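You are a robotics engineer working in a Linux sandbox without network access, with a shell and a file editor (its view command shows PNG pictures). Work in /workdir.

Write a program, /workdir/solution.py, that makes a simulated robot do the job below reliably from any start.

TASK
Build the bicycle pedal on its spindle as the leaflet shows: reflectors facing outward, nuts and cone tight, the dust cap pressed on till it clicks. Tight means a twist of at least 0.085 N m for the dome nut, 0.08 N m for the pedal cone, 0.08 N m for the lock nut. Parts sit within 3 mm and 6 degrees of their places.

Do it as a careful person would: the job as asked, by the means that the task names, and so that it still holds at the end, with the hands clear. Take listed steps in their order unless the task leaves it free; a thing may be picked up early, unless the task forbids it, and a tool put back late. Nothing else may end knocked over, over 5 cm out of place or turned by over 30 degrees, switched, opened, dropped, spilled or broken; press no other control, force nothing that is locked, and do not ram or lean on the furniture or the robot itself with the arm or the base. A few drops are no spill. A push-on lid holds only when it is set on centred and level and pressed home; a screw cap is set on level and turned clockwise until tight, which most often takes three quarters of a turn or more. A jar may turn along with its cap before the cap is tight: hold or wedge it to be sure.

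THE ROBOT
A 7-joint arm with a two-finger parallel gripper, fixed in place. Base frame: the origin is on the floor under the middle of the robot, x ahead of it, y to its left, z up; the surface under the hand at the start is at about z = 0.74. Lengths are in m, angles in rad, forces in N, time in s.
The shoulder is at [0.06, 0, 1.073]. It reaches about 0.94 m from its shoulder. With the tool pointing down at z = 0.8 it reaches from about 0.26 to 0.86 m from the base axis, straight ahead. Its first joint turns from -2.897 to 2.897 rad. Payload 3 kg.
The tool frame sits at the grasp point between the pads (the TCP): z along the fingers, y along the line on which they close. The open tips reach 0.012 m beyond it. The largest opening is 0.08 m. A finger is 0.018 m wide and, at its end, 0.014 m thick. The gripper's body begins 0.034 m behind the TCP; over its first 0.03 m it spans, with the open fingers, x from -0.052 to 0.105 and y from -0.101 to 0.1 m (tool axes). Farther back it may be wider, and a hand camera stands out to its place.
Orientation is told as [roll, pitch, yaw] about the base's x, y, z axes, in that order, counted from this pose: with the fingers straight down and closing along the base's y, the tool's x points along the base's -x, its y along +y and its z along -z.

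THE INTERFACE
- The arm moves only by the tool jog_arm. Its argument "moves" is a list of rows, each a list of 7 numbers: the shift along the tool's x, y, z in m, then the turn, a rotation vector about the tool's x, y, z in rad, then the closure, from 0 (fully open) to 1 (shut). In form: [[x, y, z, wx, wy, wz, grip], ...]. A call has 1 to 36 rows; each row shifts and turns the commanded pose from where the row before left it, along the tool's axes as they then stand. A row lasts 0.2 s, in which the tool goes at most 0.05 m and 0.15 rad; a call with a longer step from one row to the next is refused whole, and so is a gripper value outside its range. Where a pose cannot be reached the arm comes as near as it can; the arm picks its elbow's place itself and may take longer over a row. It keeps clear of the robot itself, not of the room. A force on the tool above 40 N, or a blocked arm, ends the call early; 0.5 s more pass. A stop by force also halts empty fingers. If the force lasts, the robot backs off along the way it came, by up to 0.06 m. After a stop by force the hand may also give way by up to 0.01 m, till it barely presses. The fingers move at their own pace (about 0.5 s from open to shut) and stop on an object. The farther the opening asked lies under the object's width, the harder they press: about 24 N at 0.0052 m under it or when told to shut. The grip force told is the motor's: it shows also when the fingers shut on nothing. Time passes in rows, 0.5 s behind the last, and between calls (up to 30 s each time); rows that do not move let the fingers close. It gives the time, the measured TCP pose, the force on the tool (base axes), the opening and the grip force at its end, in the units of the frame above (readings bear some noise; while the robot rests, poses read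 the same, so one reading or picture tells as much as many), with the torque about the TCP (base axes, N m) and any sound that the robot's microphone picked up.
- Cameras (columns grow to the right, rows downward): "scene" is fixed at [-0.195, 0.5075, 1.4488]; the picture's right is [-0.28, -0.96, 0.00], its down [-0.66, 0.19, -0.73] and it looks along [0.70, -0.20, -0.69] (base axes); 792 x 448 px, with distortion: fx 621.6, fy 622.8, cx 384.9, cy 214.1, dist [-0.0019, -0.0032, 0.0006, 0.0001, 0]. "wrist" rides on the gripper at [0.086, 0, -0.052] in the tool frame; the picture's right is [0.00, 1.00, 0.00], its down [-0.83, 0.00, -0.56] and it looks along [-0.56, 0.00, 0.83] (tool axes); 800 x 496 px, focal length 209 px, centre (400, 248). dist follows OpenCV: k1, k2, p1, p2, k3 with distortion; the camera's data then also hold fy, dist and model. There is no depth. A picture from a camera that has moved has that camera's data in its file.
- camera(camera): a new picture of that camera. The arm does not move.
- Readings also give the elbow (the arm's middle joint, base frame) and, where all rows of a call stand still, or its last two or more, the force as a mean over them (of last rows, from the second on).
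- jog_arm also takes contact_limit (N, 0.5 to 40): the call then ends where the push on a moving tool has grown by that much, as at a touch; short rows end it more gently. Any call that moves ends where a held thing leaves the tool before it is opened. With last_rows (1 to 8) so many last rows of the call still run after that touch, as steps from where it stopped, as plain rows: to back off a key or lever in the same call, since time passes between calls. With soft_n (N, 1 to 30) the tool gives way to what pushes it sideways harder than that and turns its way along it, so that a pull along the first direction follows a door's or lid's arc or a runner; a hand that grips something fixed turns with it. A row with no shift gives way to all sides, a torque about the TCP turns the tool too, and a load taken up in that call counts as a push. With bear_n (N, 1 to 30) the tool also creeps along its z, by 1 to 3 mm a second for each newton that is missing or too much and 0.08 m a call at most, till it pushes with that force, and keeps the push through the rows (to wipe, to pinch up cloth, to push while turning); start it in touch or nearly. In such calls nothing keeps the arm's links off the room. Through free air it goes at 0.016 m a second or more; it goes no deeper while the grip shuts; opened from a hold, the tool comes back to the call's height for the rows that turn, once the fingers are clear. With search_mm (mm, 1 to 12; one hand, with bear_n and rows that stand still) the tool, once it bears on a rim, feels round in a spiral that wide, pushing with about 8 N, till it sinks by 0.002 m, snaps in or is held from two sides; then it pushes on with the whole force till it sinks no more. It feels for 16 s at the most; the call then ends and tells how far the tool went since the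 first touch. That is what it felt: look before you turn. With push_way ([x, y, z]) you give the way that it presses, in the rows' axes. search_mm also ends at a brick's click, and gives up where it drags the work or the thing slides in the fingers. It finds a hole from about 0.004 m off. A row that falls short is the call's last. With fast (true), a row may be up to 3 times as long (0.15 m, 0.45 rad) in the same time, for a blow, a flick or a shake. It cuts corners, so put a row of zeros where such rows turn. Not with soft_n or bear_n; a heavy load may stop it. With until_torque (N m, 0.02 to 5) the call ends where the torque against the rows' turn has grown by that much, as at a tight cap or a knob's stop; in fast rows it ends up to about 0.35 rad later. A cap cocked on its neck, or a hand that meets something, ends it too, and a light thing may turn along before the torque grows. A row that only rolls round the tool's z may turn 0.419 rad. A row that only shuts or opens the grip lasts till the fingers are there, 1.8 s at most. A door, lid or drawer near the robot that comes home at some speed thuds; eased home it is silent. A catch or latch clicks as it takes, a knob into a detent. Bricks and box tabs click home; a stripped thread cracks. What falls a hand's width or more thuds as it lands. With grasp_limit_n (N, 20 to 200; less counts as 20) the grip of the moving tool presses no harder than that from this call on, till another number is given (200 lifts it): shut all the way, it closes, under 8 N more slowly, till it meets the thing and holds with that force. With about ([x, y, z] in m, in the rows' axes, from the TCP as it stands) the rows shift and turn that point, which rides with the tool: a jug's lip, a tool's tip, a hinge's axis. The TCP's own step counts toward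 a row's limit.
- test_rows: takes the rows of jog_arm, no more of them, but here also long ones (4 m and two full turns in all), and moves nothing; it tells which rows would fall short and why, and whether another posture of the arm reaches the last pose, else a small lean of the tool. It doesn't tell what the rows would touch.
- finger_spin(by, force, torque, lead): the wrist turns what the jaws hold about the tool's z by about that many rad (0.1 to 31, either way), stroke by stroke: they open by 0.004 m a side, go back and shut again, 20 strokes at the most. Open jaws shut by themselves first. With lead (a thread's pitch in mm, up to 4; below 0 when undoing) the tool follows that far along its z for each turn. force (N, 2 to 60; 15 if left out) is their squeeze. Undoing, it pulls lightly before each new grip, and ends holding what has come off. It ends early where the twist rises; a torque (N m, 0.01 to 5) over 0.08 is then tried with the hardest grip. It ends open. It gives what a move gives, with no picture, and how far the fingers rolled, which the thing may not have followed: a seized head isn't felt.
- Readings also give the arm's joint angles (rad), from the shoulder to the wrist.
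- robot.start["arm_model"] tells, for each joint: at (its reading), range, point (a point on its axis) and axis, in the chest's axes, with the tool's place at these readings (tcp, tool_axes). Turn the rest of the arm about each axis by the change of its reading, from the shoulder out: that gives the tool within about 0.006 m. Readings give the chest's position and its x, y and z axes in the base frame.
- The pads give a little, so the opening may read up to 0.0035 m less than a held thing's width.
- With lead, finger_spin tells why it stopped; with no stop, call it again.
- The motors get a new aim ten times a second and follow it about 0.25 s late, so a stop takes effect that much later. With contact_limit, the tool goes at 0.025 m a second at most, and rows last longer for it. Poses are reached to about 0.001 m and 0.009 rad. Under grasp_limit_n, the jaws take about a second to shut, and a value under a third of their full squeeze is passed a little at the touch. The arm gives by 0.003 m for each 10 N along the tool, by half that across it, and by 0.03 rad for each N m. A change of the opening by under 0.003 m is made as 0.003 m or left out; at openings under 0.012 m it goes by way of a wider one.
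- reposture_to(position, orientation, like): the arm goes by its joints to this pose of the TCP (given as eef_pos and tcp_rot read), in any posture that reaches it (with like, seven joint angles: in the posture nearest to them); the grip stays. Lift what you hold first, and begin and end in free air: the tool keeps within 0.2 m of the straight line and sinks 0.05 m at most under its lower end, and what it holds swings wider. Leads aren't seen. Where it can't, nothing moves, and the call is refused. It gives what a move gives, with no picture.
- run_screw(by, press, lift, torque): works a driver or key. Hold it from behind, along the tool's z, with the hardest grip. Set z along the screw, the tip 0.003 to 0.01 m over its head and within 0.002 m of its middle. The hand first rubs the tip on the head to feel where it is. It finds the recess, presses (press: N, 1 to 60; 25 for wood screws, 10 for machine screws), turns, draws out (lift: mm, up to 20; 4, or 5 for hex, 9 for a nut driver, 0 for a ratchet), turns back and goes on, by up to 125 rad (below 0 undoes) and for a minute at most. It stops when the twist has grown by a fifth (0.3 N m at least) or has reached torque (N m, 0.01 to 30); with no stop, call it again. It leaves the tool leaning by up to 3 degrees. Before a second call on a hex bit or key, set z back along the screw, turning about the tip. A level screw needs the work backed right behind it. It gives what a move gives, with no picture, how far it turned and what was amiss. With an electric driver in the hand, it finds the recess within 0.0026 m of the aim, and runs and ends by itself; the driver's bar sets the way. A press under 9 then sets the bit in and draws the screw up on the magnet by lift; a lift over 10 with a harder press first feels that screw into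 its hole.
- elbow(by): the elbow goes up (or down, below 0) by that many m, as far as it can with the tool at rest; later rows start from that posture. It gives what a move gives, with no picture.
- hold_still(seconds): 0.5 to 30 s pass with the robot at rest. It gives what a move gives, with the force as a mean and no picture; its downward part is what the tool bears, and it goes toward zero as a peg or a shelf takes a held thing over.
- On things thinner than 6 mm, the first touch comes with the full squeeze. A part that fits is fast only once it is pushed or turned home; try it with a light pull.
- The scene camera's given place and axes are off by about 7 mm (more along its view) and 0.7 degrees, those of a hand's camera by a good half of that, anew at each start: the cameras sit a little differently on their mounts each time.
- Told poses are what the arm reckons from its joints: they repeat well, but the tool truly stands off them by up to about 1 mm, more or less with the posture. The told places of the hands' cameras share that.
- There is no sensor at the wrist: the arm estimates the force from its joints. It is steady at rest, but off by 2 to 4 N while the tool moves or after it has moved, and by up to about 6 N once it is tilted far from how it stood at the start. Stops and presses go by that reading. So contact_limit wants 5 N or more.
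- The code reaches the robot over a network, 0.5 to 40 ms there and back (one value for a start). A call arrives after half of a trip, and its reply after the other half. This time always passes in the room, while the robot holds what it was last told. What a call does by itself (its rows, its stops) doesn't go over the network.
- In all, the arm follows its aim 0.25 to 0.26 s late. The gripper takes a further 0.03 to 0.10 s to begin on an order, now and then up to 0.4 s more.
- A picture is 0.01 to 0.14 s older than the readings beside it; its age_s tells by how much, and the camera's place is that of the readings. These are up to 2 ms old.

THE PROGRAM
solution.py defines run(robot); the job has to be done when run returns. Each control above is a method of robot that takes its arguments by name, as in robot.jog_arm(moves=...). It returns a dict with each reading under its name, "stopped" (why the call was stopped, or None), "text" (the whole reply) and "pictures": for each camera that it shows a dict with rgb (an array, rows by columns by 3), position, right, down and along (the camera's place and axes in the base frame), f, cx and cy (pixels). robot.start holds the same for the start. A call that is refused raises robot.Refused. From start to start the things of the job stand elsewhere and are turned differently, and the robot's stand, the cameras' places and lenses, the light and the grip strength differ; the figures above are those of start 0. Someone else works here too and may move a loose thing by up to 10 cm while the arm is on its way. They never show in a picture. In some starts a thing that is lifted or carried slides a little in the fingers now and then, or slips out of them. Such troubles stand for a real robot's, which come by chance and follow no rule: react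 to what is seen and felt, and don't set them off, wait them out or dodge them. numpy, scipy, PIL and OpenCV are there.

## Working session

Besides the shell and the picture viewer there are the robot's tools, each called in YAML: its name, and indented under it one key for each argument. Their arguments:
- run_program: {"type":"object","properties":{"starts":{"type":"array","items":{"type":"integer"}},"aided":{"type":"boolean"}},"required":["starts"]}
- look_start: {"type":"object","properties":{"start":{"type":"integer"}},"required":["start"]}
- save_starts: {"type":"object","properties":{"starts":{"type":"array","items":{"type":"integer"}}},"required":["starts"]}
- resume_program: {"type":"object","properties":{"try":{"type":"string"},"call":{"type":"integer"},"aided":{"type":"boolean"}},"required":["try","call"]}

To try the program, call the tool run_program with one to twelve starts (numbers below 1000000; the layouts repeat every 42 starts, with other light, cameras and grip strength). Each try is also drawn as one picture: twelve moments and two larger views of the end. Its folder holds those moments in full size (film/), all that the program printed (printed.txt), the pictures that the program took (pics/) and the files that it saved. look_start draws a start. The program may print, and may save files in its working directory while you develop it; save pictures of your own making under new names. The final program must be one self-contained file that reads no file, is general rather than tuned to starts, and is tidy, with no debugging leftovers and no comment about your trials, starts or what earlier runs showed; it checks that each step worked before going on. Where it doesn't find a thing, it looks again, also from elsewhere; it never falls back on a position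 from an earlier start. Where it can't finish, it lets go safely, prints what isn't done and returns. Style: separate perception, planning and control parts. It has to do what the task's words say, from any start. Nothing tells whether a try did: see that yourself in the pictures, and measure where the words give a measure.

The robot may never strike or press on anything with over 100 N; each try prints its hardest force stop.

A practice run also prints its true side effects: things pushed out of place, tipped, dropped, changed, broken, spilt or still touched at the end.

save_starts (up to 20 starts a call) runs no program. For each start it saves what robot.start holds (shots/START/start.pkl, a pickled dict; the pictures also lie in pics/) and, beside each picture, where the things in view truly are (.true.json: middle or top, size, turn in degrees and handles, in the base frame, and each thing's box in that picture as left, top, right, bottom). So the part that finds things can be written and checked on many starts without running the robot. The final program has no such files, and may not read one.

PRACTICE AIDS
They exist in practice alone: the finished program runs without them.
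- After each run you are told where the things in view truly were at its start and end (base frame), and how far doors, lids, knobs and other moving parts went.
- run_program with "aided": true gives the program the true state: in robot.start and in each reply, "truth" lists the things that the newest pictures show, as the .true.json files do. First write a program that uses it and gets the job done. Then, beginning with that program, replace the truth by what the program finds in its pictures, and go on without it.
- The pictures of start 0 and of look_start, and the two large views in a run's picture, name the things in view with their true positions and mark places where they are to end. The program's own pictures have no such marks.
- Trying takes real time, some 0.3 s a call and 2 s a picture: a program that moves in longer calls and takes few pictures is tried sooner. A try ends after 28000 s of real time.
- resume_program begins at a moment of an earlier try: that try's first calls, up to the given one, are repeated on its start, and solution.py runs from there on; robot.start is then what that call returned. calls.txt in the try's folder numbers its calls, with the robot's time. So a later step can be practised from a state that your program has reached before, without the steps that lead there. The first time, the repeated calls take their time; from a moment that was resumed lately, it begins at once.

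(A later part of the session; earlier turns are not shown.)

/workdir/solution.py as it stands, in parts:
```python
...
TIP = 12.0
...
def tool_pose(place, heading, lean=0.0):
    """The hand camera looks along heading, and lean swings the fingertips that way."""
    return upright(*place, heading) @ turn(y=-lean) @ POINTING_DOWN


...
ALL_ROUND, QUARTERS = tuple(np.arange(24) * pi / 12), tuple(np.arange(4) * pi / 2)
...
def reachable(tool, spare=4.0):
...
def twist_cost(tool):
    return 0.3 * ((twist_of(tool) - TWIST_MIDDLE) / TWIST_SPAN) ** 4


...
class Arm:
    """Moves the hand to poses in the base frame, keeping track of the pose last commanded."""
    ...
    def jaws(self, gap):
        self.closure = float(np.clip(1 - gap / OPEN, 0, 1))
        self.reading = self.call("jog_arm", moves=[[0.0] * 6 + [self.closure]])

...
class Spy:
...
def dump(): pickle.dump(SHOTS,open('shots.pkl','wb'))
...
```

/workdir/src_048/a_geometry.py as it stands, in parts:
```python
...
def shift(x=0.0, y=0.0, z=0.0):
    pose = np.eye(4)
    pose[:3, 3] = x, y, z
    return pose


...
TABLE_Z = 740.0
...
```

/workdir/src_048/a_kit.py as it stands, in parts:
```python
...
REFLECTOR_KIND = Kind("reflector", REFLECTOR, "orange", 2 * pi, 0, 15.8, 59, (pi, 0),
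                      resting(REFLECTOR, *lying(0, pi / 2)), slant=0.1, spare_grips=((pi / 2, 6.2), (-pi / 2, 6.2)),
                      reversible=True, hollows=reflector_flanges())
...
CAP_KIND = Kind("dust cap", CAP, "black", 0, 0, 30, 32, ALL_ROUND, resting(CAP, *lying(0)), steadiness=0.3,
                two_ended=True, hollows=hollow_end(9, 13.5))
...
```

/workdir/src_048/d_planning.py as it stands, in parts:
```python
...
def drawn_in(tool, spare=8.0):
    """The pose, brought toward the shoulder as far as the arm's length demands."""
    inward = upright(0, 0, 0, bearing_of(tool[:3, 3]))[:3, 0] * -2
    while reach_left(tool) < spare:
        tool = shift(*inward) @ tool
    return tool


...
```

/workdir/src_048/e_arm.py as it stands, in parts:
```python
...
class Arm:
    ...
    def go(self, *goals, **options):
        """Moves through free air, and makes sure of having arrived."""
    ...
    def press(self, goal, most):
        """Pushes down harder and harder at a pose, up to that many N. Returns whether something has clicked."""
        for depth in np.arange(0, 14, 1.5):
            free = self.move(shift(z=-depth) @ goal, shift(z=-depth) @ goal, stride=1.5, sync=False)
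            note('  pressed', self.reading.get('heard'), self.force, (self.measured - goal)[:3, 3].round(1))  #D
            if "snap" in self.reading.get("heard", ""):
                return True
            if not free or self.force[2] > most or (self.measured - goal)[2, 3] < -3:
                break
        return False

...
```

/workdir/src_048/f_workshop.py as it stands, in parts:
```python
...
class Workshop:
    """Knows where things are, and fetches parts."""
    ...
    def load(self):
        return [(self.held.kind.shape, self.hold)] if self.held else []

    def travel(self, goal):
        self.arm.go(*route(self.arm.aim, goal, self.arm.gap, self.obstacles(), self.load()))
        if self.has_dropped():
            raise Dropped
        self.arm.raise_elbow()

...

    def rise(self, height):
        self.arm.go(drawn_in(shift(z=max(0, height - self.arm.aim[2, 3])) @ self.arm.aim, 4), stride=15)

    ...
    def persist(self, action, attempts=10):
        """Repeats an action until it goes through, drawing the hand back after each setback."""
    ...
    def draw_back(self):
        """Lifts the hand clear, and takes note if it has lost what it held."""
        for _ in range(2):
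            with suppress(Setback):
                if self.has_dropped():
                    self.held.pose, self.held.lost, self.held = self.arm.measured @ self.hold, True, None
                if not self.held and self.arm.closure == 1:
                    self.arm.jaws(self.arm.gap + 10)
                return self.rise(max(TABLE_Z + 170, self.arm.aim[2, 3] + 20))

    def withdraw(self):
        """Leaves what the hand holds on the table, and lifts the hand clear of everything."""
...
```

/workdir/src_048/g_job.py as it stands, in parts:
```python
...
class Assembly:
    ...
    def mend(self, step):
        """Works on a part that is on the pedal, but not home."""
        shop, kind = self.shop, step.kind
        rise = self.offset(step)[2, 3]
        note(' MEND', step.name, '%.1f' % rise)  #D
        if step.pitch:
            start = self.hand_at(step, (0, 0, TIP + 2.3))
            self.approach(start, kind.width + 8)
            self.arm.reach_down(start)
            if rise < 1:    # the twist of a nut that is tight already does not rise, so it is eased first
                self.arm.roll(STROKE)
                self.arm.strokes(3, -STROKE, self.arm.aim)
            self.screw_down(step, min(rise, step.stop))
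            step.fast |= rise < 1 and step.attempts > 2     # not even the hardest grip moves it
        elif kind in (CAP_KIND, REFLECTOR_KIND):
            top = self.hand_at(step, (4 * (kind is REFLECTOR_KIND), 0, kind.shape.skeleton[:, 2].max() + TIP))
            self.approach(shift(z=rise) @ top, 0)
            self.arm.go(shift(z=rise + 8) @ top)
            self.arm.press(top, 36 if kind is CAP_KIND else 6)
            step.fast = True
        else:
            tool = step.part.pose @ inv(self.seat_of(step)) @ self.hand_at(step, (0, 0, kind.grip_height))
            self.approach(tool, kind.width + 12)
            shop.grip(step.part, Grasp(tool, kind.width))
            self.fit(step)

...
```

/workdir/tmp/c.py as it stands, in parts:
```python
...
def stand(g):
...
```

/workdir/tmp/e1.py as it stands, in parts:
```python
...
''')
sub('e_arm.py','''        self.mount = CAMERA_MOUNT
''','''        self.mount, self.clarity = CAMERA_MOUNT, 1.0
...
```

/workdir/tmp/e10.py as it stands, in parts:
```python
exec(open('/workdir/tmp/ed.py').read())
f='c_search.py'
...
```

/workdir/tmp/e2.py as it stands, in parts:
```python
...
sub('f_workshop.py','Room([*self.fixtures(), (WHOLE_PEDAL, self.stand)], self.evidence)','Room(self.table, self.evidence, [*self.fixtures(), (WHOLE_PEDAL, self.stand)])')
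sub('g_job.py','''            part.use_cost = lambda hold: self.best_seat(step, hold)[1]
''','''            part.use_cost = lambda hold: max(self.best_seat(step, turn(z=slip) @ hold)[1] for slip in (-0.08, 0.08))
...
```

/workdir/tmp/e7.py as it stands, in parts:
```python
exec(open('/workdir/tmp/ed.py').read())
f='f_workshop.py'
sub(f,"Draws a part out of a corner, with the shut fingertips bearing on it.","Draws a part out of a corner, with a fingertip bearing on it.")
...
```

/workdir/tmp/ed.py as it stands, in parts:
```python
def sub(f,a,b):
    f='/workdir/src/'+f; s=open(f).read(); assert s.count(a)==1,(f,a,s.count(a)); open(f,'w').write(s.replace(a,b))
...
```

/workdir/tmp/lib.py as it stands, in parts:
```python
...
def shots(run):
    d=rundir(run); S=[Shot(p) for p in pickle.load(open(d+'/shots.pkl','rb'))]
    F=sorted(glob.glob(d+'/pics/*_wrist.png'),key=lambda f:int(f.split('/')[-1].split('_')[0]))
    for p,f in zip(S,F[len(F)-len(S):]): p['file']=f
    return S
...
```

```bash
cd /workdir; cat > tmp/cap1.py <<'E'
import pickle,glob,re
for d in sorted(glob.glob('runs/04[248]_start*')):
    try: S=pickle.load(open(d+'/shots.pkl','rb'))
    except Exception as e: continue
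    L=open(d+'/log.txt').read()
    t=S[-1].get('truth')
    if not t: continue
    caps=[x for x in t if 'cap' in str(x.get('name',''))]
    print(d[5:], [ (c.get('middle'),c.get('top')) for c in caps], re.findall(r'seen dust cap \((.*?) yaw',L), len(re.findall('snap',L)))
E
python3 tmp/cap1.py; grep -ho "'heard': '[^']*'" runs/04[2-8]*/log.txt | sort | uniq -c; grep -h -B3 "'heard': 'snap" runs/048*/log.txt | grep -v pressed | cut -c1-170 | tail -20
```

```text
042_start100 [(None, None)] [] 0
042_start84 [(None, None)] ['0.08 -0.44 -0.26'] 2
042_start87 [(None, None)] ['0.24 -0.44 0.11'] 2
042_start89 [(None, None)] [] 0
042_start90 [(None, None)] ['-0.01 -0.10 -0.24'] 2
042_start91 [(None, None)] ['-0.17 0.01 -0.22'] 2
042_start92 [(None, None)] ['-0.25 -0.28 -0.34'] 2
042_start94 [(None, None)] [] 0
042_start98 [(None, None)] ['-0.02 -0.14 -0.13'] 2
042_start99 [(None, None)] ['-0.35 0.21 -0.26'] 2
044_start1031 [(None, None)] ['0.45 -0.10 0.02'] 2
044_start1035 [(None, None)] ['-0.10 0.29 -0.07'] 2
048_start1047 [(None, None)] ['-0.64 0.04 0.14'] 2
048_start1048 [(None, None)] ['0.21 -0.14 -0.09'] 2
048_start1049 [(None, None)] ['-0.06 -0.20 -0.01', '0.15 0.02 -0.63', '0.28 -0.22 -0.26'] 2
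048_start1050 [(None, None)] ['-0.12 -0.08 -0.17'] 2
048_start1051 [(None, None)] ['-0.31 -0.56 1.26', '-0.08 -0.66 1.17', '-0.09 -0.13 0.06'] 2
048_start1052 [(None, None)] ['-0.24 0.36 6.56', '0.04 0.07 0.02', '-0.07 0.20 -0.31'] 2
048_start1053 [(None, None)] ['-0.40 -0.37 -0.13'] 2
048_start1054 [(None, None)] ['0.39 -0.42 -0.16'] 2
048_start1055 [(None, None)] ['0.17 -0.55 -0.07'] 2
048_start1056 [(None, None)] ['0.30 -0.30 1.20', '0.25 0.07 1.26', '0.14 -0.25 1.16'] 0
     18 'heard': 'snap'
      8 'heard': 'thud'
822 r3442 jog_arm {'moves': 3} t2068 [359.4 643.6 888. ] [0.009, -0.01, 1.89] F[0.5, -2.5, 13.8] M[-0.06, 0.19, -0.01] g28.9/37 q-0.07
823 r3447 jog_arm {'moves': 2} t2069 [359.1 643.8 887.2] [0.009, -0.013, 1.892] F[-1.9, -4.8, 16.2] M[-0.07, 0.12, 0.0] g28.9/37 q-0.07 {'heard': 'snap'}
--
745 r2921 jog_arm {'moves': 3} t1853 [395.2 395.  887.5] [-0.009, 0.0, 1.602] F[-1.4, -0.8, 17.9] M[-0.33, 0.1, 0.05] g28.5/39 q0.04
746 r2926 jog_arm {'moves': 3} t1854 [395.1 395.  886.3] [-0.003, 0.0, 1.602] F[-3.2, -1.6, 20.7] M[-0.4, 0.23, 0.03] g28.5/39 q0.05 {'heard': 'snap'}
--
754 r3197 jog_arm {'moves': 2} t1887 [218.4 574.2 902.4] [-0.012, -0.007, 2.065] F[-1.5, -3.9, 22.8] M[-0.05, -0.22, 0.03] g0.0/26 q0.06
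755 r3201 jog_arm {'moves': 2} t1888 [218.3 574.  901.7] [-0.013, -0.005, 2.065] F[-2.1, -5.4, 24.7] M[-0.03, -0.2, 0.04] g0.0/26 q0.06 {'heard': 'snap'}
--
1057 r3964 jog_arm {'moves': 3} t2454 [394.8 679.1 887.4] [0.0, -0.009, 1.862] F[-1.0, -0.8, 16.1] M[-0.08, 0.21, 0.1] g28.9/40 q0.16
1058 r3968 jog_arm {'moves': 3} t2455 [394.4 678.6 886.6] [0.002, -0.007, 1.862] F[-2.5, -0.7, 15.9] M[-0.43, 0.01, 0.12] g28.9/40 q0.16 {'heard': 'snap'}
--
882 r3248 jog_arm {'moves': 2} t2072 [358.8 501.6 887.1] [-0.012, -0.007, 1.876] F[-0.8, -0.7, 17.9] M[-0.1, -0.07, -0.11] g28.7/36 q-0.35
883 r3253 jog_arm {'moves': 3} t2073 [358.7 501.8 886. ] [-0.009, -0.007, 1.876] F[-1.4, -1.7, 17.8] M[-0.09, 0.04, -0.12] g28.7/36 q-0.35 {'heard': 'snap'}
--
726 r2795 jog_arm {'moves': 3} t1756 [325.6 606.7 887.5] [0.0, 0.0, 2.059] F[-1.2, -3.5, 15.5] M[0.06, 0.26, -0.07] g29.1/21 q0.17
727 r2799 jog_arm {'moves': 3} t1757 [325.3 607.  886.4] [-0.002, -0.002, 2.059] F[-1.5, -4.1, 17.0] M[0.06, 0.31, -0.07] g29.4/21 q0.17 {'heard': 'snap'}
--
797 r3243 jog_arm {'moves': 3} t1985 [218.4 571.9 887.8] [-0.002, -0.005, 2.135] F[-2.2, -2.6, 19.0] M[-0.13, -0.07, -0.17] g29.1/27 q0.37
798 r3249 jog_arm {'moves': 3} t1986 [218.4 571.8 886.9] [0.0, -0.007, 2.134] F[-2.2, -3.1, 19.3] M[-0.09, 0.11, -0.05] g29.1/27 q0.37 {'heard': 'snap'}
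```

```bash
cd /workdir; grep pressed runs/048_start1051/log.txt; for d in runs/03[4-7]_start* runs/042*; do if [ -f $d/log.txt ]; then n=$(grep -c 'pressed' $d/log.txt); if [ $n -gt 0 ]; then echo "$d: $n $(grep 'pressed' $d/log.txt | tail -2 | cut -c12-60 | tr '\n' '|')"; fi; fi; done; grep -l "dust cap is not" runs/04[36]*/printed.txt
```

```text
#   pressed None [-0.5 -0.2  2.9] [-0.1  0.5  1.7]
#   pressed None [-0.8  0.2  5.3] [0.  0.4 1.7]
#   pressed None [-0.7 -0.1  7. ] [0.1 0.6 1.6]
#   pressed None [-0.9 -1.2 10.7] [0.4 0.9 1.5]
#   pressed None [ 0.2 -1.2 12.5] [0.3 1.  1.6]
#   pressed None [-1.8 -0.8 14.3] [0.6 0.9 1.5]
#   pressed None [-1.1 -2.3 17.6] [0.5 1.  1.2]
#   pressed None [-1.2 -2.6 19.8] [0.4 1.3 0.8]
#   pressed None [-1.7 -3.6 21.4] [0.1 1.5 0.1]
#   pressed None [-1.5 -3.6 22.6] [ 0.3  1.8 -0.5]
#   pressed None [ 0.4 -1.2  6.6] [0.6 0.7 3. ]
#   pressed None [ 0.5 -1.1  7.5] [0.2 1.2 2.9]
#   pressed None [ 0.8 -1.4 10.9] [0.5 1.4 2.9]
#   pressed None [ 1.  -2.3 12.9] [0.4 1.5 2.8]
#   pressed None [ 0.3 -2.9 16.4] [0.6 1.6 2.7]
#   pressed None [-0.6 -2.7 17.7] [0.6 1.5 2.7]
#   pressed None [-1.4 -3.6 20.6] [0.4 2.5 2.5]
#   pressed None [-1.5 -3.9 22.8] [0.5 2.6 2.4]
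#   pressed snap [-2.1 -5.4 24.7] [0.4 2.4 1.7]
runs/034_start20: 8  None [ 0.9 -1.1 19.2] [0.9 0.8 1. ]| snap [ 0.5 -1.2 20.1] [1.1 0.8 0.1]|
runs/034_start26: 9  None [-0.8 -4.5 17.2] [0.7 1.3 0.9]| snap [-2.  -6.4 20.5] [0.5 1.3 0.1]|
runs/034_start31: 9  None [-3.6 -3.5 23.2] [-0.4  1.4  2.4]| snap [-4.6 -7.9 24.4] [-0.6  1.   1.2]|
runs/035_start11: 4  None [-0.7 -0.5 10.2] [0.2 0.6 2.7]| snap [-1.6 -0.9 13.1] [-0.   0.9  1.7]|
runs/035_start24: 4  None [ 0.  -2.4 11. ] [0.5 1.2 2.8]| snap [-0.1 -2.7 11.8] [0.4 0.8 2. ]|
runs/035_start32: 9  None [-1.  -2.  24.6] [0.5 1.6 1.2]| snap [-2.4 -2.3 25.6] [ 0.   1.5 -0.3]|
runs/035_start36: 6  None [-2.  -1.2 17.6] [0.7 0.5 2.5]| snap [-2.4 -1.6 18.4] [0.7 0.8 1. ]|
runs/036_start44: 9  None [-0.7 -2.3 18.8] [0.2 1.5 2.3]| snap [-4.1 -6.2 20.4] [0.1 1.4 1.2]|
runs/036_start53: 6  None [-2.4 -0.8 15.2] [0.2 1.2 1.3]| snap [-2.9 -0.9 16.2] [-0.1  1.5  0.4]|
runs/036_start72: 5  None [-1.5 -3.1 13.1] [-0.1  0.8  2.3]| snap [-1.9 -3.8 15.3] [-0.3  0.1  1.4]|
runs/036_start76: 5  None [ 0.7 -0.9 15.8] [0.2 0.7 2.7]| snap [-0.7 -1.9 17.8] [0.1 0.9 1.7]|
runs/036_start77: 3  None [ 0.7 -1.9 13.4] [0.2 0.3 5.5]| snap [-0.6 -2.4 15.7] [0.4 0.7 4.6]|
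runs/036_start79: 9  None [-0.5 -2.5 19.5] [0.5 1.5 2.3]| snap [-2.1 -4.1 19.4] [0.1 1.3 0.3]|
runs/036_start80: 10  None [-1.9 -1.3 20.2] [0.5 2.4 1.2]| snap [-2.8 -2.4 23.6] [-0.1  1.8  0.5]|
runs/036_start81: 6  None [-1.5 -2.6 13.1] [1.1 0.1 2.6]| snap [-4.3 -1.6 15.6] [ 1.  -0.1  1.5]|
runs/036_start82: 9  None [-1.5 -5.4 23.3] [0.8 1.9 1.5]| snap [-2.3 -8.1 25. ] [0.5 1.4 0. ]|
runs/037_start43: 7  None [-0.9 -3.8 18.1] [0.6 1.4 2. ]| snap [ 0.  -6.  19.2] [0.5 1.3 0.9]|
runs/037_start46: 7  None [-2.1 -3.3 18.8] [0.7 0.9 2.1]| snap [-3.  -5.3 21.4] [0.7 0.7 0.9]|
runs/037_start51: 6  None [-2.7 -3.7 14.5] [0.2 1.2 2.5]| snap [-2.3 -5.3 17.3] [-0.1  1.2  1.7]|
runs/037_start66: 5  None [-1.  -0.6 13.6] [0.4 0.7 2.2]| snap [-1.1 -2.4 14. ] [0.  1.  1.1]|
runs/037_start72: 4  None [-2.2 -1.4 12.4] [0.2 0.3 2.8]| snap [-2.1 -0.8 12.5] [-0.   0.3  1.8]|
runs/037_start75: 5  None [ 0.7 -2.3 11.8] [-0.1  0.9  2.3]| snap [ 0.2 -2.9 12.1] [-0.3  0.7  1.4]|
runs/042_start84: 6  None [-1.6 -0.3 15.1] [0.8 0.9 2.3]| snap [-2.4 -1.6 17.1] [0.7 1.  1.2]|
runs/042_start87: 9  None [-2.9 -2.  19.7] [0.4 2.1 0.6]| snap [-4.3 -1.9 20.9] [ 0.3  2.1 -0.4]|
runs/042_start90: 9  None [-4.1  1.8 21.6] [ 0.1 -1.   2.3]| snap [-6.4  2.7 20.6] [-0.4 -0.8  1.2]|
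runs/042_start91: 9  None [-3.4 -1.5 21. ] [0.7 1.5 1.7]| snap [-4.2 -5.3 23.7] [0.3 1.5 0.3]|
runs/042_start92: 6  None [ 0.7 -2.8 15.8] [0.4 0.3 2.5]| snap [-1.7 -3.2 16.3] [0.6 0.3 1. ]|
runs/042_start98: 5  None [-0.7 -2.2 10.1] [0.7 0.4 2.1]| snap [-2.1 -3.9 11.1] [0.3 0.6 1. ]|
runs/042_start99: 9  None [-2.7  0.4 21.5] [ 1.4 -1.6  1.6]| snap [-4.4  1.2 22.8] [ 1.2 -1.1  0.2]|
runs/043_start1027/printed.txt
runs/043_start1031/printed.txt
runs/043_start1033/printed.txt
runs/043_start1035/printed.txt
runs/046_start1044/printed.txt
runs/046_start1045/printed.txt
```

```bash
cd /workdir; python3 - <<'E'
exec(open('tmp/ed.py').read())
sub('e_arm.py','for depth in np.arange(0, 14, 1.5):','for depth in np.arange(0, 33, 1.5):')
sub('g_job.py','''        elif kind in (CAP_KIND, REFLECTOR_KIND):
''','''        elif kind is REFLECTOR_KIND or kind is CAP_KIND and (step.fast or step.attempts % 4):
''')
sub('g_job.py','''            self.arm.press(top, 36 if kind is CAP_KIND else 6)
            step.fast = True
''','''            clicked = self.arm.press(top, 34 if kind is CAP_KIND else 6)
            step.fast |= clicked or rise < 0.6      # a cap that is home already does not click again
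''')
sub('f_workshop.py','''    def rise(self, height):
        self.arm.go(drawn_in(shift(z=max(0, height - self.arm.aim[2, 3])) @ self.arm.aim, 4), stride=15)''','''    def rise(self, height, stride=15):
        self.arm.go(drawn_in(shift(z=max(0, height - self.arm.aim[2, 3])) @ self.arm.aim, 4), stride=stride)''')
sub('f_workshop.py','''return self.rise(max(TABLE_Z + 170, self.arm.aim[2, 3] + 20))''','''return self.rise(max(TABLE_Z + 170, self.arm.aim[2, 3] + 20), stride=6)''')
sub('f_workshop.py','''"""Lifts the hand clear, and takes''','''"""Lifts the hand clear, slowly in case it has caught on something, and takes''')
E
grep -n "Lifts the hand clear, slowly" src/f_workshop.py | awk '{print length($0)}'
python3 tmp/i1.py 2>&1 | tail -20; grep -B8 -A3 "does not reach" runs/048_start1047/log.txt | cut -c1-190; cat tmp/exp_drag.py | head -40; cat mk.sh mkfinal.sh
```

```text
126
   047_start1040 0.57 yaw 1 hops 9 ([2.92, -0.3, -0.45], [0.2, 2.6, -0.2], 0.58, 0.52, 0.52) sum dx 1.7 
frame swing pct [-0.8 -0.4  0.   0.3  0.5  0.8  1.2] dx [-0.7 -0.4 -0.   0.4  0.6  1.   1.7] dz [-0.2 -0.1  0.   0.2  0.4  0.9  6.9]
   034_start32 0.61 yaw 14 hops 12 ([-1.14, -0.36, -0.26], [0.3, -0.8, -0.2], 0.5, 0.46, 0.35) sum dx -0.4 
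   037_start51 0.72 yaw -165 hops 1 ([2.62, 0.01, 6.58], [-0.1, 1.9, -0.1], 0.66, 0.42, 0.34) sum dx 2.6 
reflector swing pct [-3.7 -2.1 -0.7  0.   0.6  5.4  6. ] dx [-2.5 -1.6 -0.8 -0.1  0.3  1.5  2.2] dz [-2.5 -1.5 -0.   0.1  0.3  2.5  3.5]
   033_start20 0.7 yaw 3 hops 6 ([-0.61, -0.16, 0.29], [0.1, -0.6, 0.9], 0.68, 0.67, 0.57) sum dx -14.2 
   034_start24 0.71 yaw 0 hops 0 ([-1.81, 0.54, 2.57], [-0.1, -1.0, 1.2], 0.75, 0.74, 0.59) sum dx -1.8 there is no way to take t
   034_start32 0.61 yaw 1 hops 0 ([-3.12, 0.0, 4.91], [0.0, -4.9, 0.1], 0.77, 0.71, 0.61) sum dx -3.1 the reflector is not wher
   034_start32 0.61 yaw 0 hops 0 ([-2.0, 0.04, 3.0], [-0.0, -0.6, -0.0], 0.73, 0.65, 0.62) sum dx -2.0 the reflector is not wher
   035_start24 0.72 yaw -1 hops 0 ([-3.08, 0.08, 1.5], [-0.0, 6.0, -0.1], 0.89, 0.82, 0.67) sum dx -3.1 
   035_start32 0.61 yaw 1 hops 1 ([1.97, -0.04, 1.96], [0.1, 2.0, -0.5], 0.7, 0.57, 0.5) sum dx 2.0 
   037_start72 0.69 yaw -178 hops 1 ([-2.27, -0.02, -0.06], [0.1, -2.3, 0.6], 0.78, 0.66, 0.63) sum dx -2.3 
   042_start87 0.55 yaw -2 hops 1 ([2.74, -0.12, 0.51], [0.1, 2.9, -0.5], 0.63, 0.55, 0.44) sum dx 2.7 
   044_start1035 0.69 yaw 2 hops 1 ([-2.07, -0.1, 0.19], [0.1, -2.1, -0.4], 0.8, 0.8, 0.58) sum dx -2.1 
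   048_start1049 0.68 yaw 0 hops 1 ([1.88, -0.37, 0.06], [0.2, 2.0, 0.3], 0.78, 0.77, 0.55) sum dx 1.9 
   048_start1052 0.63 yaw -179 hops 1 ([-1.92, 0.17, 0.16], [-0.2, -2.0, -0.2], 0.78, 0.77, 0.62) sum dx -1.9 
   048_start1053 0.61 yaw -179 hops 1 ([2.7, -0.22, 0.08], [0.3, 2.8, -0.2], 0.73, 0.66, 0.61) sum dx 2.7 
   048_start1054 0.67 yaw -2 hops 1 ([1.81, 0.23, -0.2], [-0.2, 1.9, -1.4], 0.75, 0.74, 0.58) sum dx 1.8 
end plate swing pct [-0.3 -0.2 -0.1 -0.1  0.   0.1  0.1] dx [-0.2 -0.2 -0.2 -0.1 -0.1 -0.1 -0.1] dz [0.1 0.1 0.2 0.2 0.2 0.4 1.5]
   048_start1053 0.61 yaw -180 hops 3 ([-0.1, -0.08, 0.19], [0.0, -0.1, -0.3], 0.78, 0.77, 0.69) sum dx -0.5 
342 r944 elbow {'by': 0.2} t618 [581.6 289.3 850.3] [-0.006, 0.869, -2.985] F[1.3, -2.2, -1.9] M[0.33, -0.12, 0.17] g38.0/0 q-0.83 {'out of reach, approached as far as the arm can': 'row 1'}
#   elbow 188 -> 167 [ 0.1 -0.4  0.2]
343 camera wrist shot 88
#   flat 0.75 free 0.76
#  confirm tread (640.30 299.68 755.00 yaw 171.2 tilt -56.6 -8.9) moved 0.5 0.75
344 r946 jog_arm {'moves': 3} t620 [581.5 289.7 843. ] [-0.006, 0.869, -2.985] F[2.1, -2.9, -2.0] M[0.41, 0.06, 0.27] g38.0/0 q-0.82 {'out of reach, approached as far as the arm can': 'row 1
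345 r947 jog_arm {'moves': 3} t621 [581.7 289.9 837.8] [0.009, 0.871, -2.984] F[2.4, -3.6, -1.4] M[0.47, 0.05, 0.39] g38.0/0 q-0.82 {'out of reach, approached as far as the arm can': 'row 1 
346 r947 jog_arm {'moves': 3} t621 [581.6 289.7 833.5] [0.009, 0.871, -2.983] F[2.2, -3.1, -1.1] M[0.43, -0.11, 0.34] g38.0/0 q-0.81 {'out of reach, approached as far as the arm can': 'row 1
# SETBACK the arm does not reach its goal [582. 290. 834.]
347 r948 jog_arm {'moves': 7} t623 [581.4 290.8 909.8] [0.009, 0.871, -2.983] F[1.1, -2.8, -1.2] M[0.38, -0.12, 0.06] g38.0/0 q-0.97
348 r950 jog_arm {'moves': 11} t626 [691.7 100.5 911.9] [-0.002, -0.002, 3.142] F[0.4, 0.1, -0.3] M[0.01, -0.04, -0.05] g38.0/0 q-0.14
349 camera wrist shot 89

def run(robot):
    robot = Spy(robot); shop = Workshop(Arm(robot)); robot.arm = shop.arm; arm=shop.arm
    try:
        shop.persist(shop.survey, 3)
        race=min((p for p in shop.parts if p.kind is RACE_KIND),key=lambda p:norm(p.pose[:2,3]))
        shop.persist(lambda: shop.fetch(race))
        opts=[]
        for side,h,lean,up in product(SIDES,ALL_ROUND,(0,.2,-.2,.4,-.4),(1,8,16,30,45)):
            tool=shop.stand@tool_pose((side*46,0,7.3+12.5+up),h,lean)
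            if reachable(tool,10) and min(clearances(shift(z=r)@tool,28,shop.obstacles()).min() for r in (0,30,60,90))>3: opts.append((up+20*abs(lean),tool))
        c,tool=min(opts,key=lambda o:o[0]); note('PLACE',c,ps(inv(shop.stand)@tool))
        shop.travel(tool); shop.release(); shop.rise(TABLE_Z+170); race.lost=True
        todo=[race]+[next(p for p in shop.parts if p.kind is k) for k in (LOCK_NUT_KIND,DOME_KIND,CONE_KIND)]
        for part in todo:
          try:
            if part.lost: shop.locate(part)
            before=part.pose; note('BEFORE',part.kind.name,ps(inv(shop.stand)@before))
            shop.drag(part); planned=part.pose
            shop.locate(part); print(part.kind.name,'at',carry(inv(shop.stand),before[:3,3]).round(),'planned',(planned-before)[:3,3].round(),'moved',(part.pose-before)[:3,3].round(),'tilt %.1f'%tilt_of(part.pose),part.lost)
          except Setback as e: print(part.kind.name,e); shop.draw_back()
    except Exception as e:
        import traceback; print(traceback.format_exc())
    finally: dump()
    shop.withdraw()
cat src/*.py dev.py > solution.py
cat src/*.py | grep -v '#D$' > solution.py
python3 - <<'P'
import ast,re,builtins
s=open('/workdir/solution.py').read(); t=ast.parse(s)
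used={n.id for n in ast.walk(t) if isinstance(n,ast.Name) and isinstance(n.ctx,ast.Load)}|{n.attr for n in ast.walk(t) if isinstance(n,ast.Attribute) and isinstance(n.ctx,ast.Load)}
defs={n.name for n in ast.walk(t) if isinstance(n,(ast.FunctionDef,ast.ClassDef))}|{n.id for n in ast.walk(t) if isinstance(n,ast.Name) and isinstance(n.ctx,ast.Store)}|{(a.asname or a.name) for n in ast.walk(t) if isinstance(n,(ast.Import,ast.ImportFrom)) for a in n.names}
args={a.arg for n in ast.walk(t) if isinstance(n,ast.arguments) for a in n.args+n.kwonlyargs+[x for x in (n.vararg,n.kwarg) if x]}|{n.name for n in ast.walk(t) if isinstance(n,ast.ExceptHandler)}
print('unused',sorted(defs-used)); print('undefined',sorted({n.id for n in ast.walk(t) if isinstance(n,ast.Name) and isinstance(n.ctx,ast.Load)}-defs-args-set(dir(builtins))))
L=s.split('\n'); print(len(L),'lines; long:',[(i+1,len(l)) for i,l in enumerate(L) if len(l)>120])
P
```

```bash
cd /workdir; python3 - <<'E'
exec(open('tmp/ed.py').read())
sub('f_workshop.py','''"""Lifts the hand clear, slowly in case it has caught on something, and takes note if it has lost what it held."""''','''"""Lifts the hand clear, slowly in case it has caught on something, and takes note of a dropped part."""''')
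E
cat > tmp/exp_press.py <<'E'

def run(robot):
    robot = Spy(robot); shop = Workshop(Arm(robot)); robot.arm = shop.arm; arm=shop.arm
    try:
        shop.persist(shop.survey, 3)
        top=min((shop.stand@tool_pose((0,0,143.2+TIP),h) for h in ALL_ROUND),key=lambda t:(not reachable(t,0),twist_cost(t)))
        shop.rise(TABLE_Z+200); arm.jaws(0); shop.travel(shift(z=25)@top); arm.go(shift(z=8)@top)
        print(arm.press(top,34),arm.force,(arm.measured-top)[:3,3].round(1),(arm.aim-top)[:3,3].round(1),arm.reading['stopped'])
        shop.rise(TABLE_Z+172); print(arm.force,(arm.measured-top)[:3,3].round(1))
    except Exception as e:
        import traceback; print(traceback.format_exc())
    finally: dump()
    shop.withdraw()
E
sh mk.sh; cat tmp/exp_press.py >> solution.py; python3 -c "import ast;ast.parse(open('solution.py').read())"
```

```text
(no output)
```

run_program:
  starts: [1056,1051]
  aided: true

```text
start 1056: the program ran to its end; ended at 90 s after 43 calls; force stops 1, the hardest at 42 N; side effects: none; picture: runs/049_start1056/film.png
truly, at the start (base frame, m): pedal ball race middle [0.496, -0.523, 0.762], turned -135.0 degrees; pedal ball race middle [0.546, -0.563, 0.762], turned -135.0 degrees; pedal frame middle [0.829, -0.21, 0.782], turned 61.0 degrees; rubber tread middle [0.742, -0.314, 0.774], turned -110.0 degrees; pedal reflector middle [0.631, -0.478, 0.779], turned 45.0 degrees; rubber tread middle [0.708, -0.181, 0.774], turned -21.0 degrees; pedal reflector middle [0.595, -0.513, 0.779], turned -135.0 degrees; end plate middle [0.56, -0.457, 0.764], turned -135.0 degrees; dome nut middle [0.358, -0.532, 0.747], turned -114.0 degrees; dome nut middle [0.478, -0.341, 0.747], turned 38.0 degrees;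 pedal cone middle [0.597, -0.325, 0.745], turned 111.0 degrees; lock nut middle [0.452, -0.568, 0.744], turned -75.0 degrees; dust cap middle [0.562, -0.172, 0.757], turned 36.0 degrees
truly, at the end (base frame, m): pedal ball race middle [0.496, -0.523, 0.762], turned -135.0 degrees; pedal ball race middle [0.546, -0.563, 0.762], turned -135.0 degrees; pedal frame middle [0.829, -0.21, 0.782], turned 61.0 degrees; rubber tread middle [0.742, -0.314, 0.774], turned -110.0 degrees; pedal reflector middle [0.631, -0.478, 0.779], turned 45.0 degrees; rubber tread middle [0.708, -0.181, 0.774], turned -21.0 degrees; pedal reflector middle [0.595, -0.513, 0.779], turned -135.0 degrees; end plate middle [0.56, -0.457, 0.764], turned -135.0 degrees; dome nut middle [0.358, -0.532, 0.747], turned -114.0 degrees; dome nut middle [0.478, -0.341, 0.747], turned 38.0 degrees; pedal cone middle [0.597, -0.325, 0.745], turned 111.0 degrees; lock nut middle [0.452, -0.568, 0.744], turned -75.0 degrees; dust cap middle [0.562, -0.172, 0.757], turned 36.0 degrees; pedal parts board middle [0.56, -0.499, 0.753], turned -135.0 degrees; pedal leaflet middle [0.902, -0.512, 0.873], turned -140.0 degrees
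False [-2.8  1.3  3.5] [ 0.3 -0.2 -1.6] [ 0.3 -0.2 -1.6] stopped in row 3: the force on the tool passed its limit at 42 N (the readings are from after the stop); the commanded pose is now the measured one
[-3.5 -1.1 -2.5] [ 0.3 -0.2 15.6]

start 1051: the program ran to its end; ended at 89 s after 41 calls; force stops 0; side effects: none; picture: runs/049_start1051/film.png
truly, at the start (base frame, m): pedal ball race middle [0.398, 0.373, 0.762], turned -45.0 degrees; pedal ball race middle [0.437, 0.423, 0.762], turned -45.0 degrees; pedal frame middle [-0.06, 0.695, 0.782], turned 76.0 degrees; rubber tread middle [0.072, 0.776, 0.774], turned -134.0 degrees; pedal reflector middle [0.351, 0.507, 0.779], turned 135.0 degrees; rubber tread middle [0.139, 0.635, 0.774], turned -169.0 degrees; pedal reflector middle [0.387, 0.472, 0.779], turned -45.0 degrees; end plate middle [0.331, 0.437, 0.764], turned -45.0 degrees; dome nut middle [0.185, 0.388, 0.747], turned 60.0 degrees; dome nut middle [0.322, 0.577, 0.747], turned -33.0 degrees; pedal cone middle [0.255, 0.62, 0.745], turned 103.0 degrees; lock nut middle [0.14, 0.486, 0.744], turned 110.0 degrees; dust cap middle [0.174, 0.516, 0.757], turned 116.0 degrees; bell dome middle [0.67, 0.147, 0.754], turned -45.0 degrees; bell striker middle [0.71, 0.263, 0.759], turned 35.0 degrees; pedal parts board middle [0.373, 0.437, 0.753], turned -45.0 degrees
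truly, at the end (base frame, m): pedal ball race middle [0.398, 0.373, 0.762], turned -45.0 degrees; pedal ball race middle [0.437, 0.423, 0.762], turned -45.0 degrees; pedal frame middle [-0.06, 0.695, 0.782], turned 76.0 degrees; rubber tread middle [0.072, 0.776, 0.774], turned -134.0 degrees; pedal reflector middle [0.351, 0.507, 0.779], turned 135.0 degrees; rubber tread middle [0.139, 0.635, 0.774], turned -169.0 degrees; pedal reflector middle [0.387, 0.472, 0.779], turned -45.0 degrees; end plate middle [0.331, 0.437, 0.764], turned -45.0 degrees; dome nut middle [0.185, 0.388, 0.747], turned 60.0 degrees; dome nut middle [0.322, 0.577, 0.747], turned -33.0 degrees; pedal cone middle [0.255, 0.62, 0.745], turned 103.0 degrees; lock nut middle [0.14, 0.486, 0.744], turned 110.0 degrees; dust cap middle [0.174, 0.516, 0.757], turned 116.0 degrees; pedal leaflet middle [0.397, 0.767, 0.873], turned -58.0 degrees; pedal parts board middle [0.373, 0.437, 0.753], turned -45.0 degrees
False [ -2.3 -14.2  34.9] [ 0.1 -0.2  1.1] [  0.   -0.  -16.5] None
[ 0.9  0.1 -0.9] [-0.1  0.4 17. ]
```

```bash
cd /workdir; grep -h pressed runs/049_start1056/log.txt | cut -c12-70; echo; grep -h pressed runs/049_start1051/log.txt | cut -c12-70
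```

```text
 None [-0.6  0.2 -1.5] [-0.4  0.1  0.3]
 None [-0.9 -0.1 -1. ] [-0.5  0.2 -1.5]
 None [-1.2  0.2  1.3] [-0.5  0.2 -1.5]
 None [-2.6  1.1  4.9] [-0.5  0.2 -1.5]
 None [-3.3  1.5  6.5] [-0.5  0.2 -1.5]
 None [-4.7  2.3 10. ] [-0.5  0.2 -1.5]
 None [-5.3  2.8 11.8] [-0.5  0.2 -1.5]
 None [-6.7  3.5 15.4] [-0.5  0.2 -1.5]
 None [-7.4  3.9 17.1] [-0.5  0.2 -1.5]
 None [-8.7  4.8 20.7] [-0.6  0.2 -1.5]
 None [-9.4  5.2 22.4] [-0.6  0.2 -1.5]
 None [-10.8   6.   25.9] [-0.6  0.3 -1.5]
 None [-11.4   6.4  27.8] [-0.6  0.3 -1.5]
 None [-12.7   7.3  31.3] [-0.6  0.3 -1.5]
 None [-13.5   7.6  33. ] [-0.6  0.3 -1.5]
 None [-2.8  1.3  3.5] [ 0.3 -0.2 -1.6]

 None [ 1.  -1.4  1.7] [ 0.1 -0.2  1.1]
 None [ 1.  -2.1  4.5] [ 0.1 -0.2  1.1]
 None [ 0.6 -3.9  8.6] [ 0.1 -0.2  1.1]
 None [ 0.4 -4.6 10.8] [ 0.1 -0.2  1.1]
 None [-0.1 -6.2 14.7] [ 0.1 -0.2  1.1]
 None [-0.1 -7.1 16.9] [ 0.1 -0.2  1.1]
 None [-0.6 -8.6 20.8] [ 0.1 -0.2  1.1]
 None [-0.9 -9.3 22.9] [ 0.1 -0.2  1.1]
 None [ -1.2 -11.   26.9] [ 0.1 -0.2  1.1]
 None [ -1.5 -11.7  28.8] [ 0.1 -0.2  1.1]
 None [ -2.  -13.4  32.9] [ 0.1 -0.2  1.1]
 None [ -2.3 -14.2  34.9] [ 0.1 -0.2  1.1]
```

```bash
cd /workdir; sed -i 's/self.arm.press(top, 34 if/self.arm.press(top, 32 if/' src/g_job.py; sh mkfinal.sh; sh mk.sh; grep -n "^DROPS\|^STOP" solution.py; rm -rf src_050; cp -r src src_050; df -h /workdir | tail -1; free -m | head -2
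```

```text
unused ['_', '__init__', '__str__', 'run']
undefined []
2549 lines; long: []
2621:DROPS=0
2622:STOP=99
/dev/vda        252G   13G   69G  16% /
               total        used        free      shared  buff/cache   available
Mem:            3984         398        3411          13         448        3586
```

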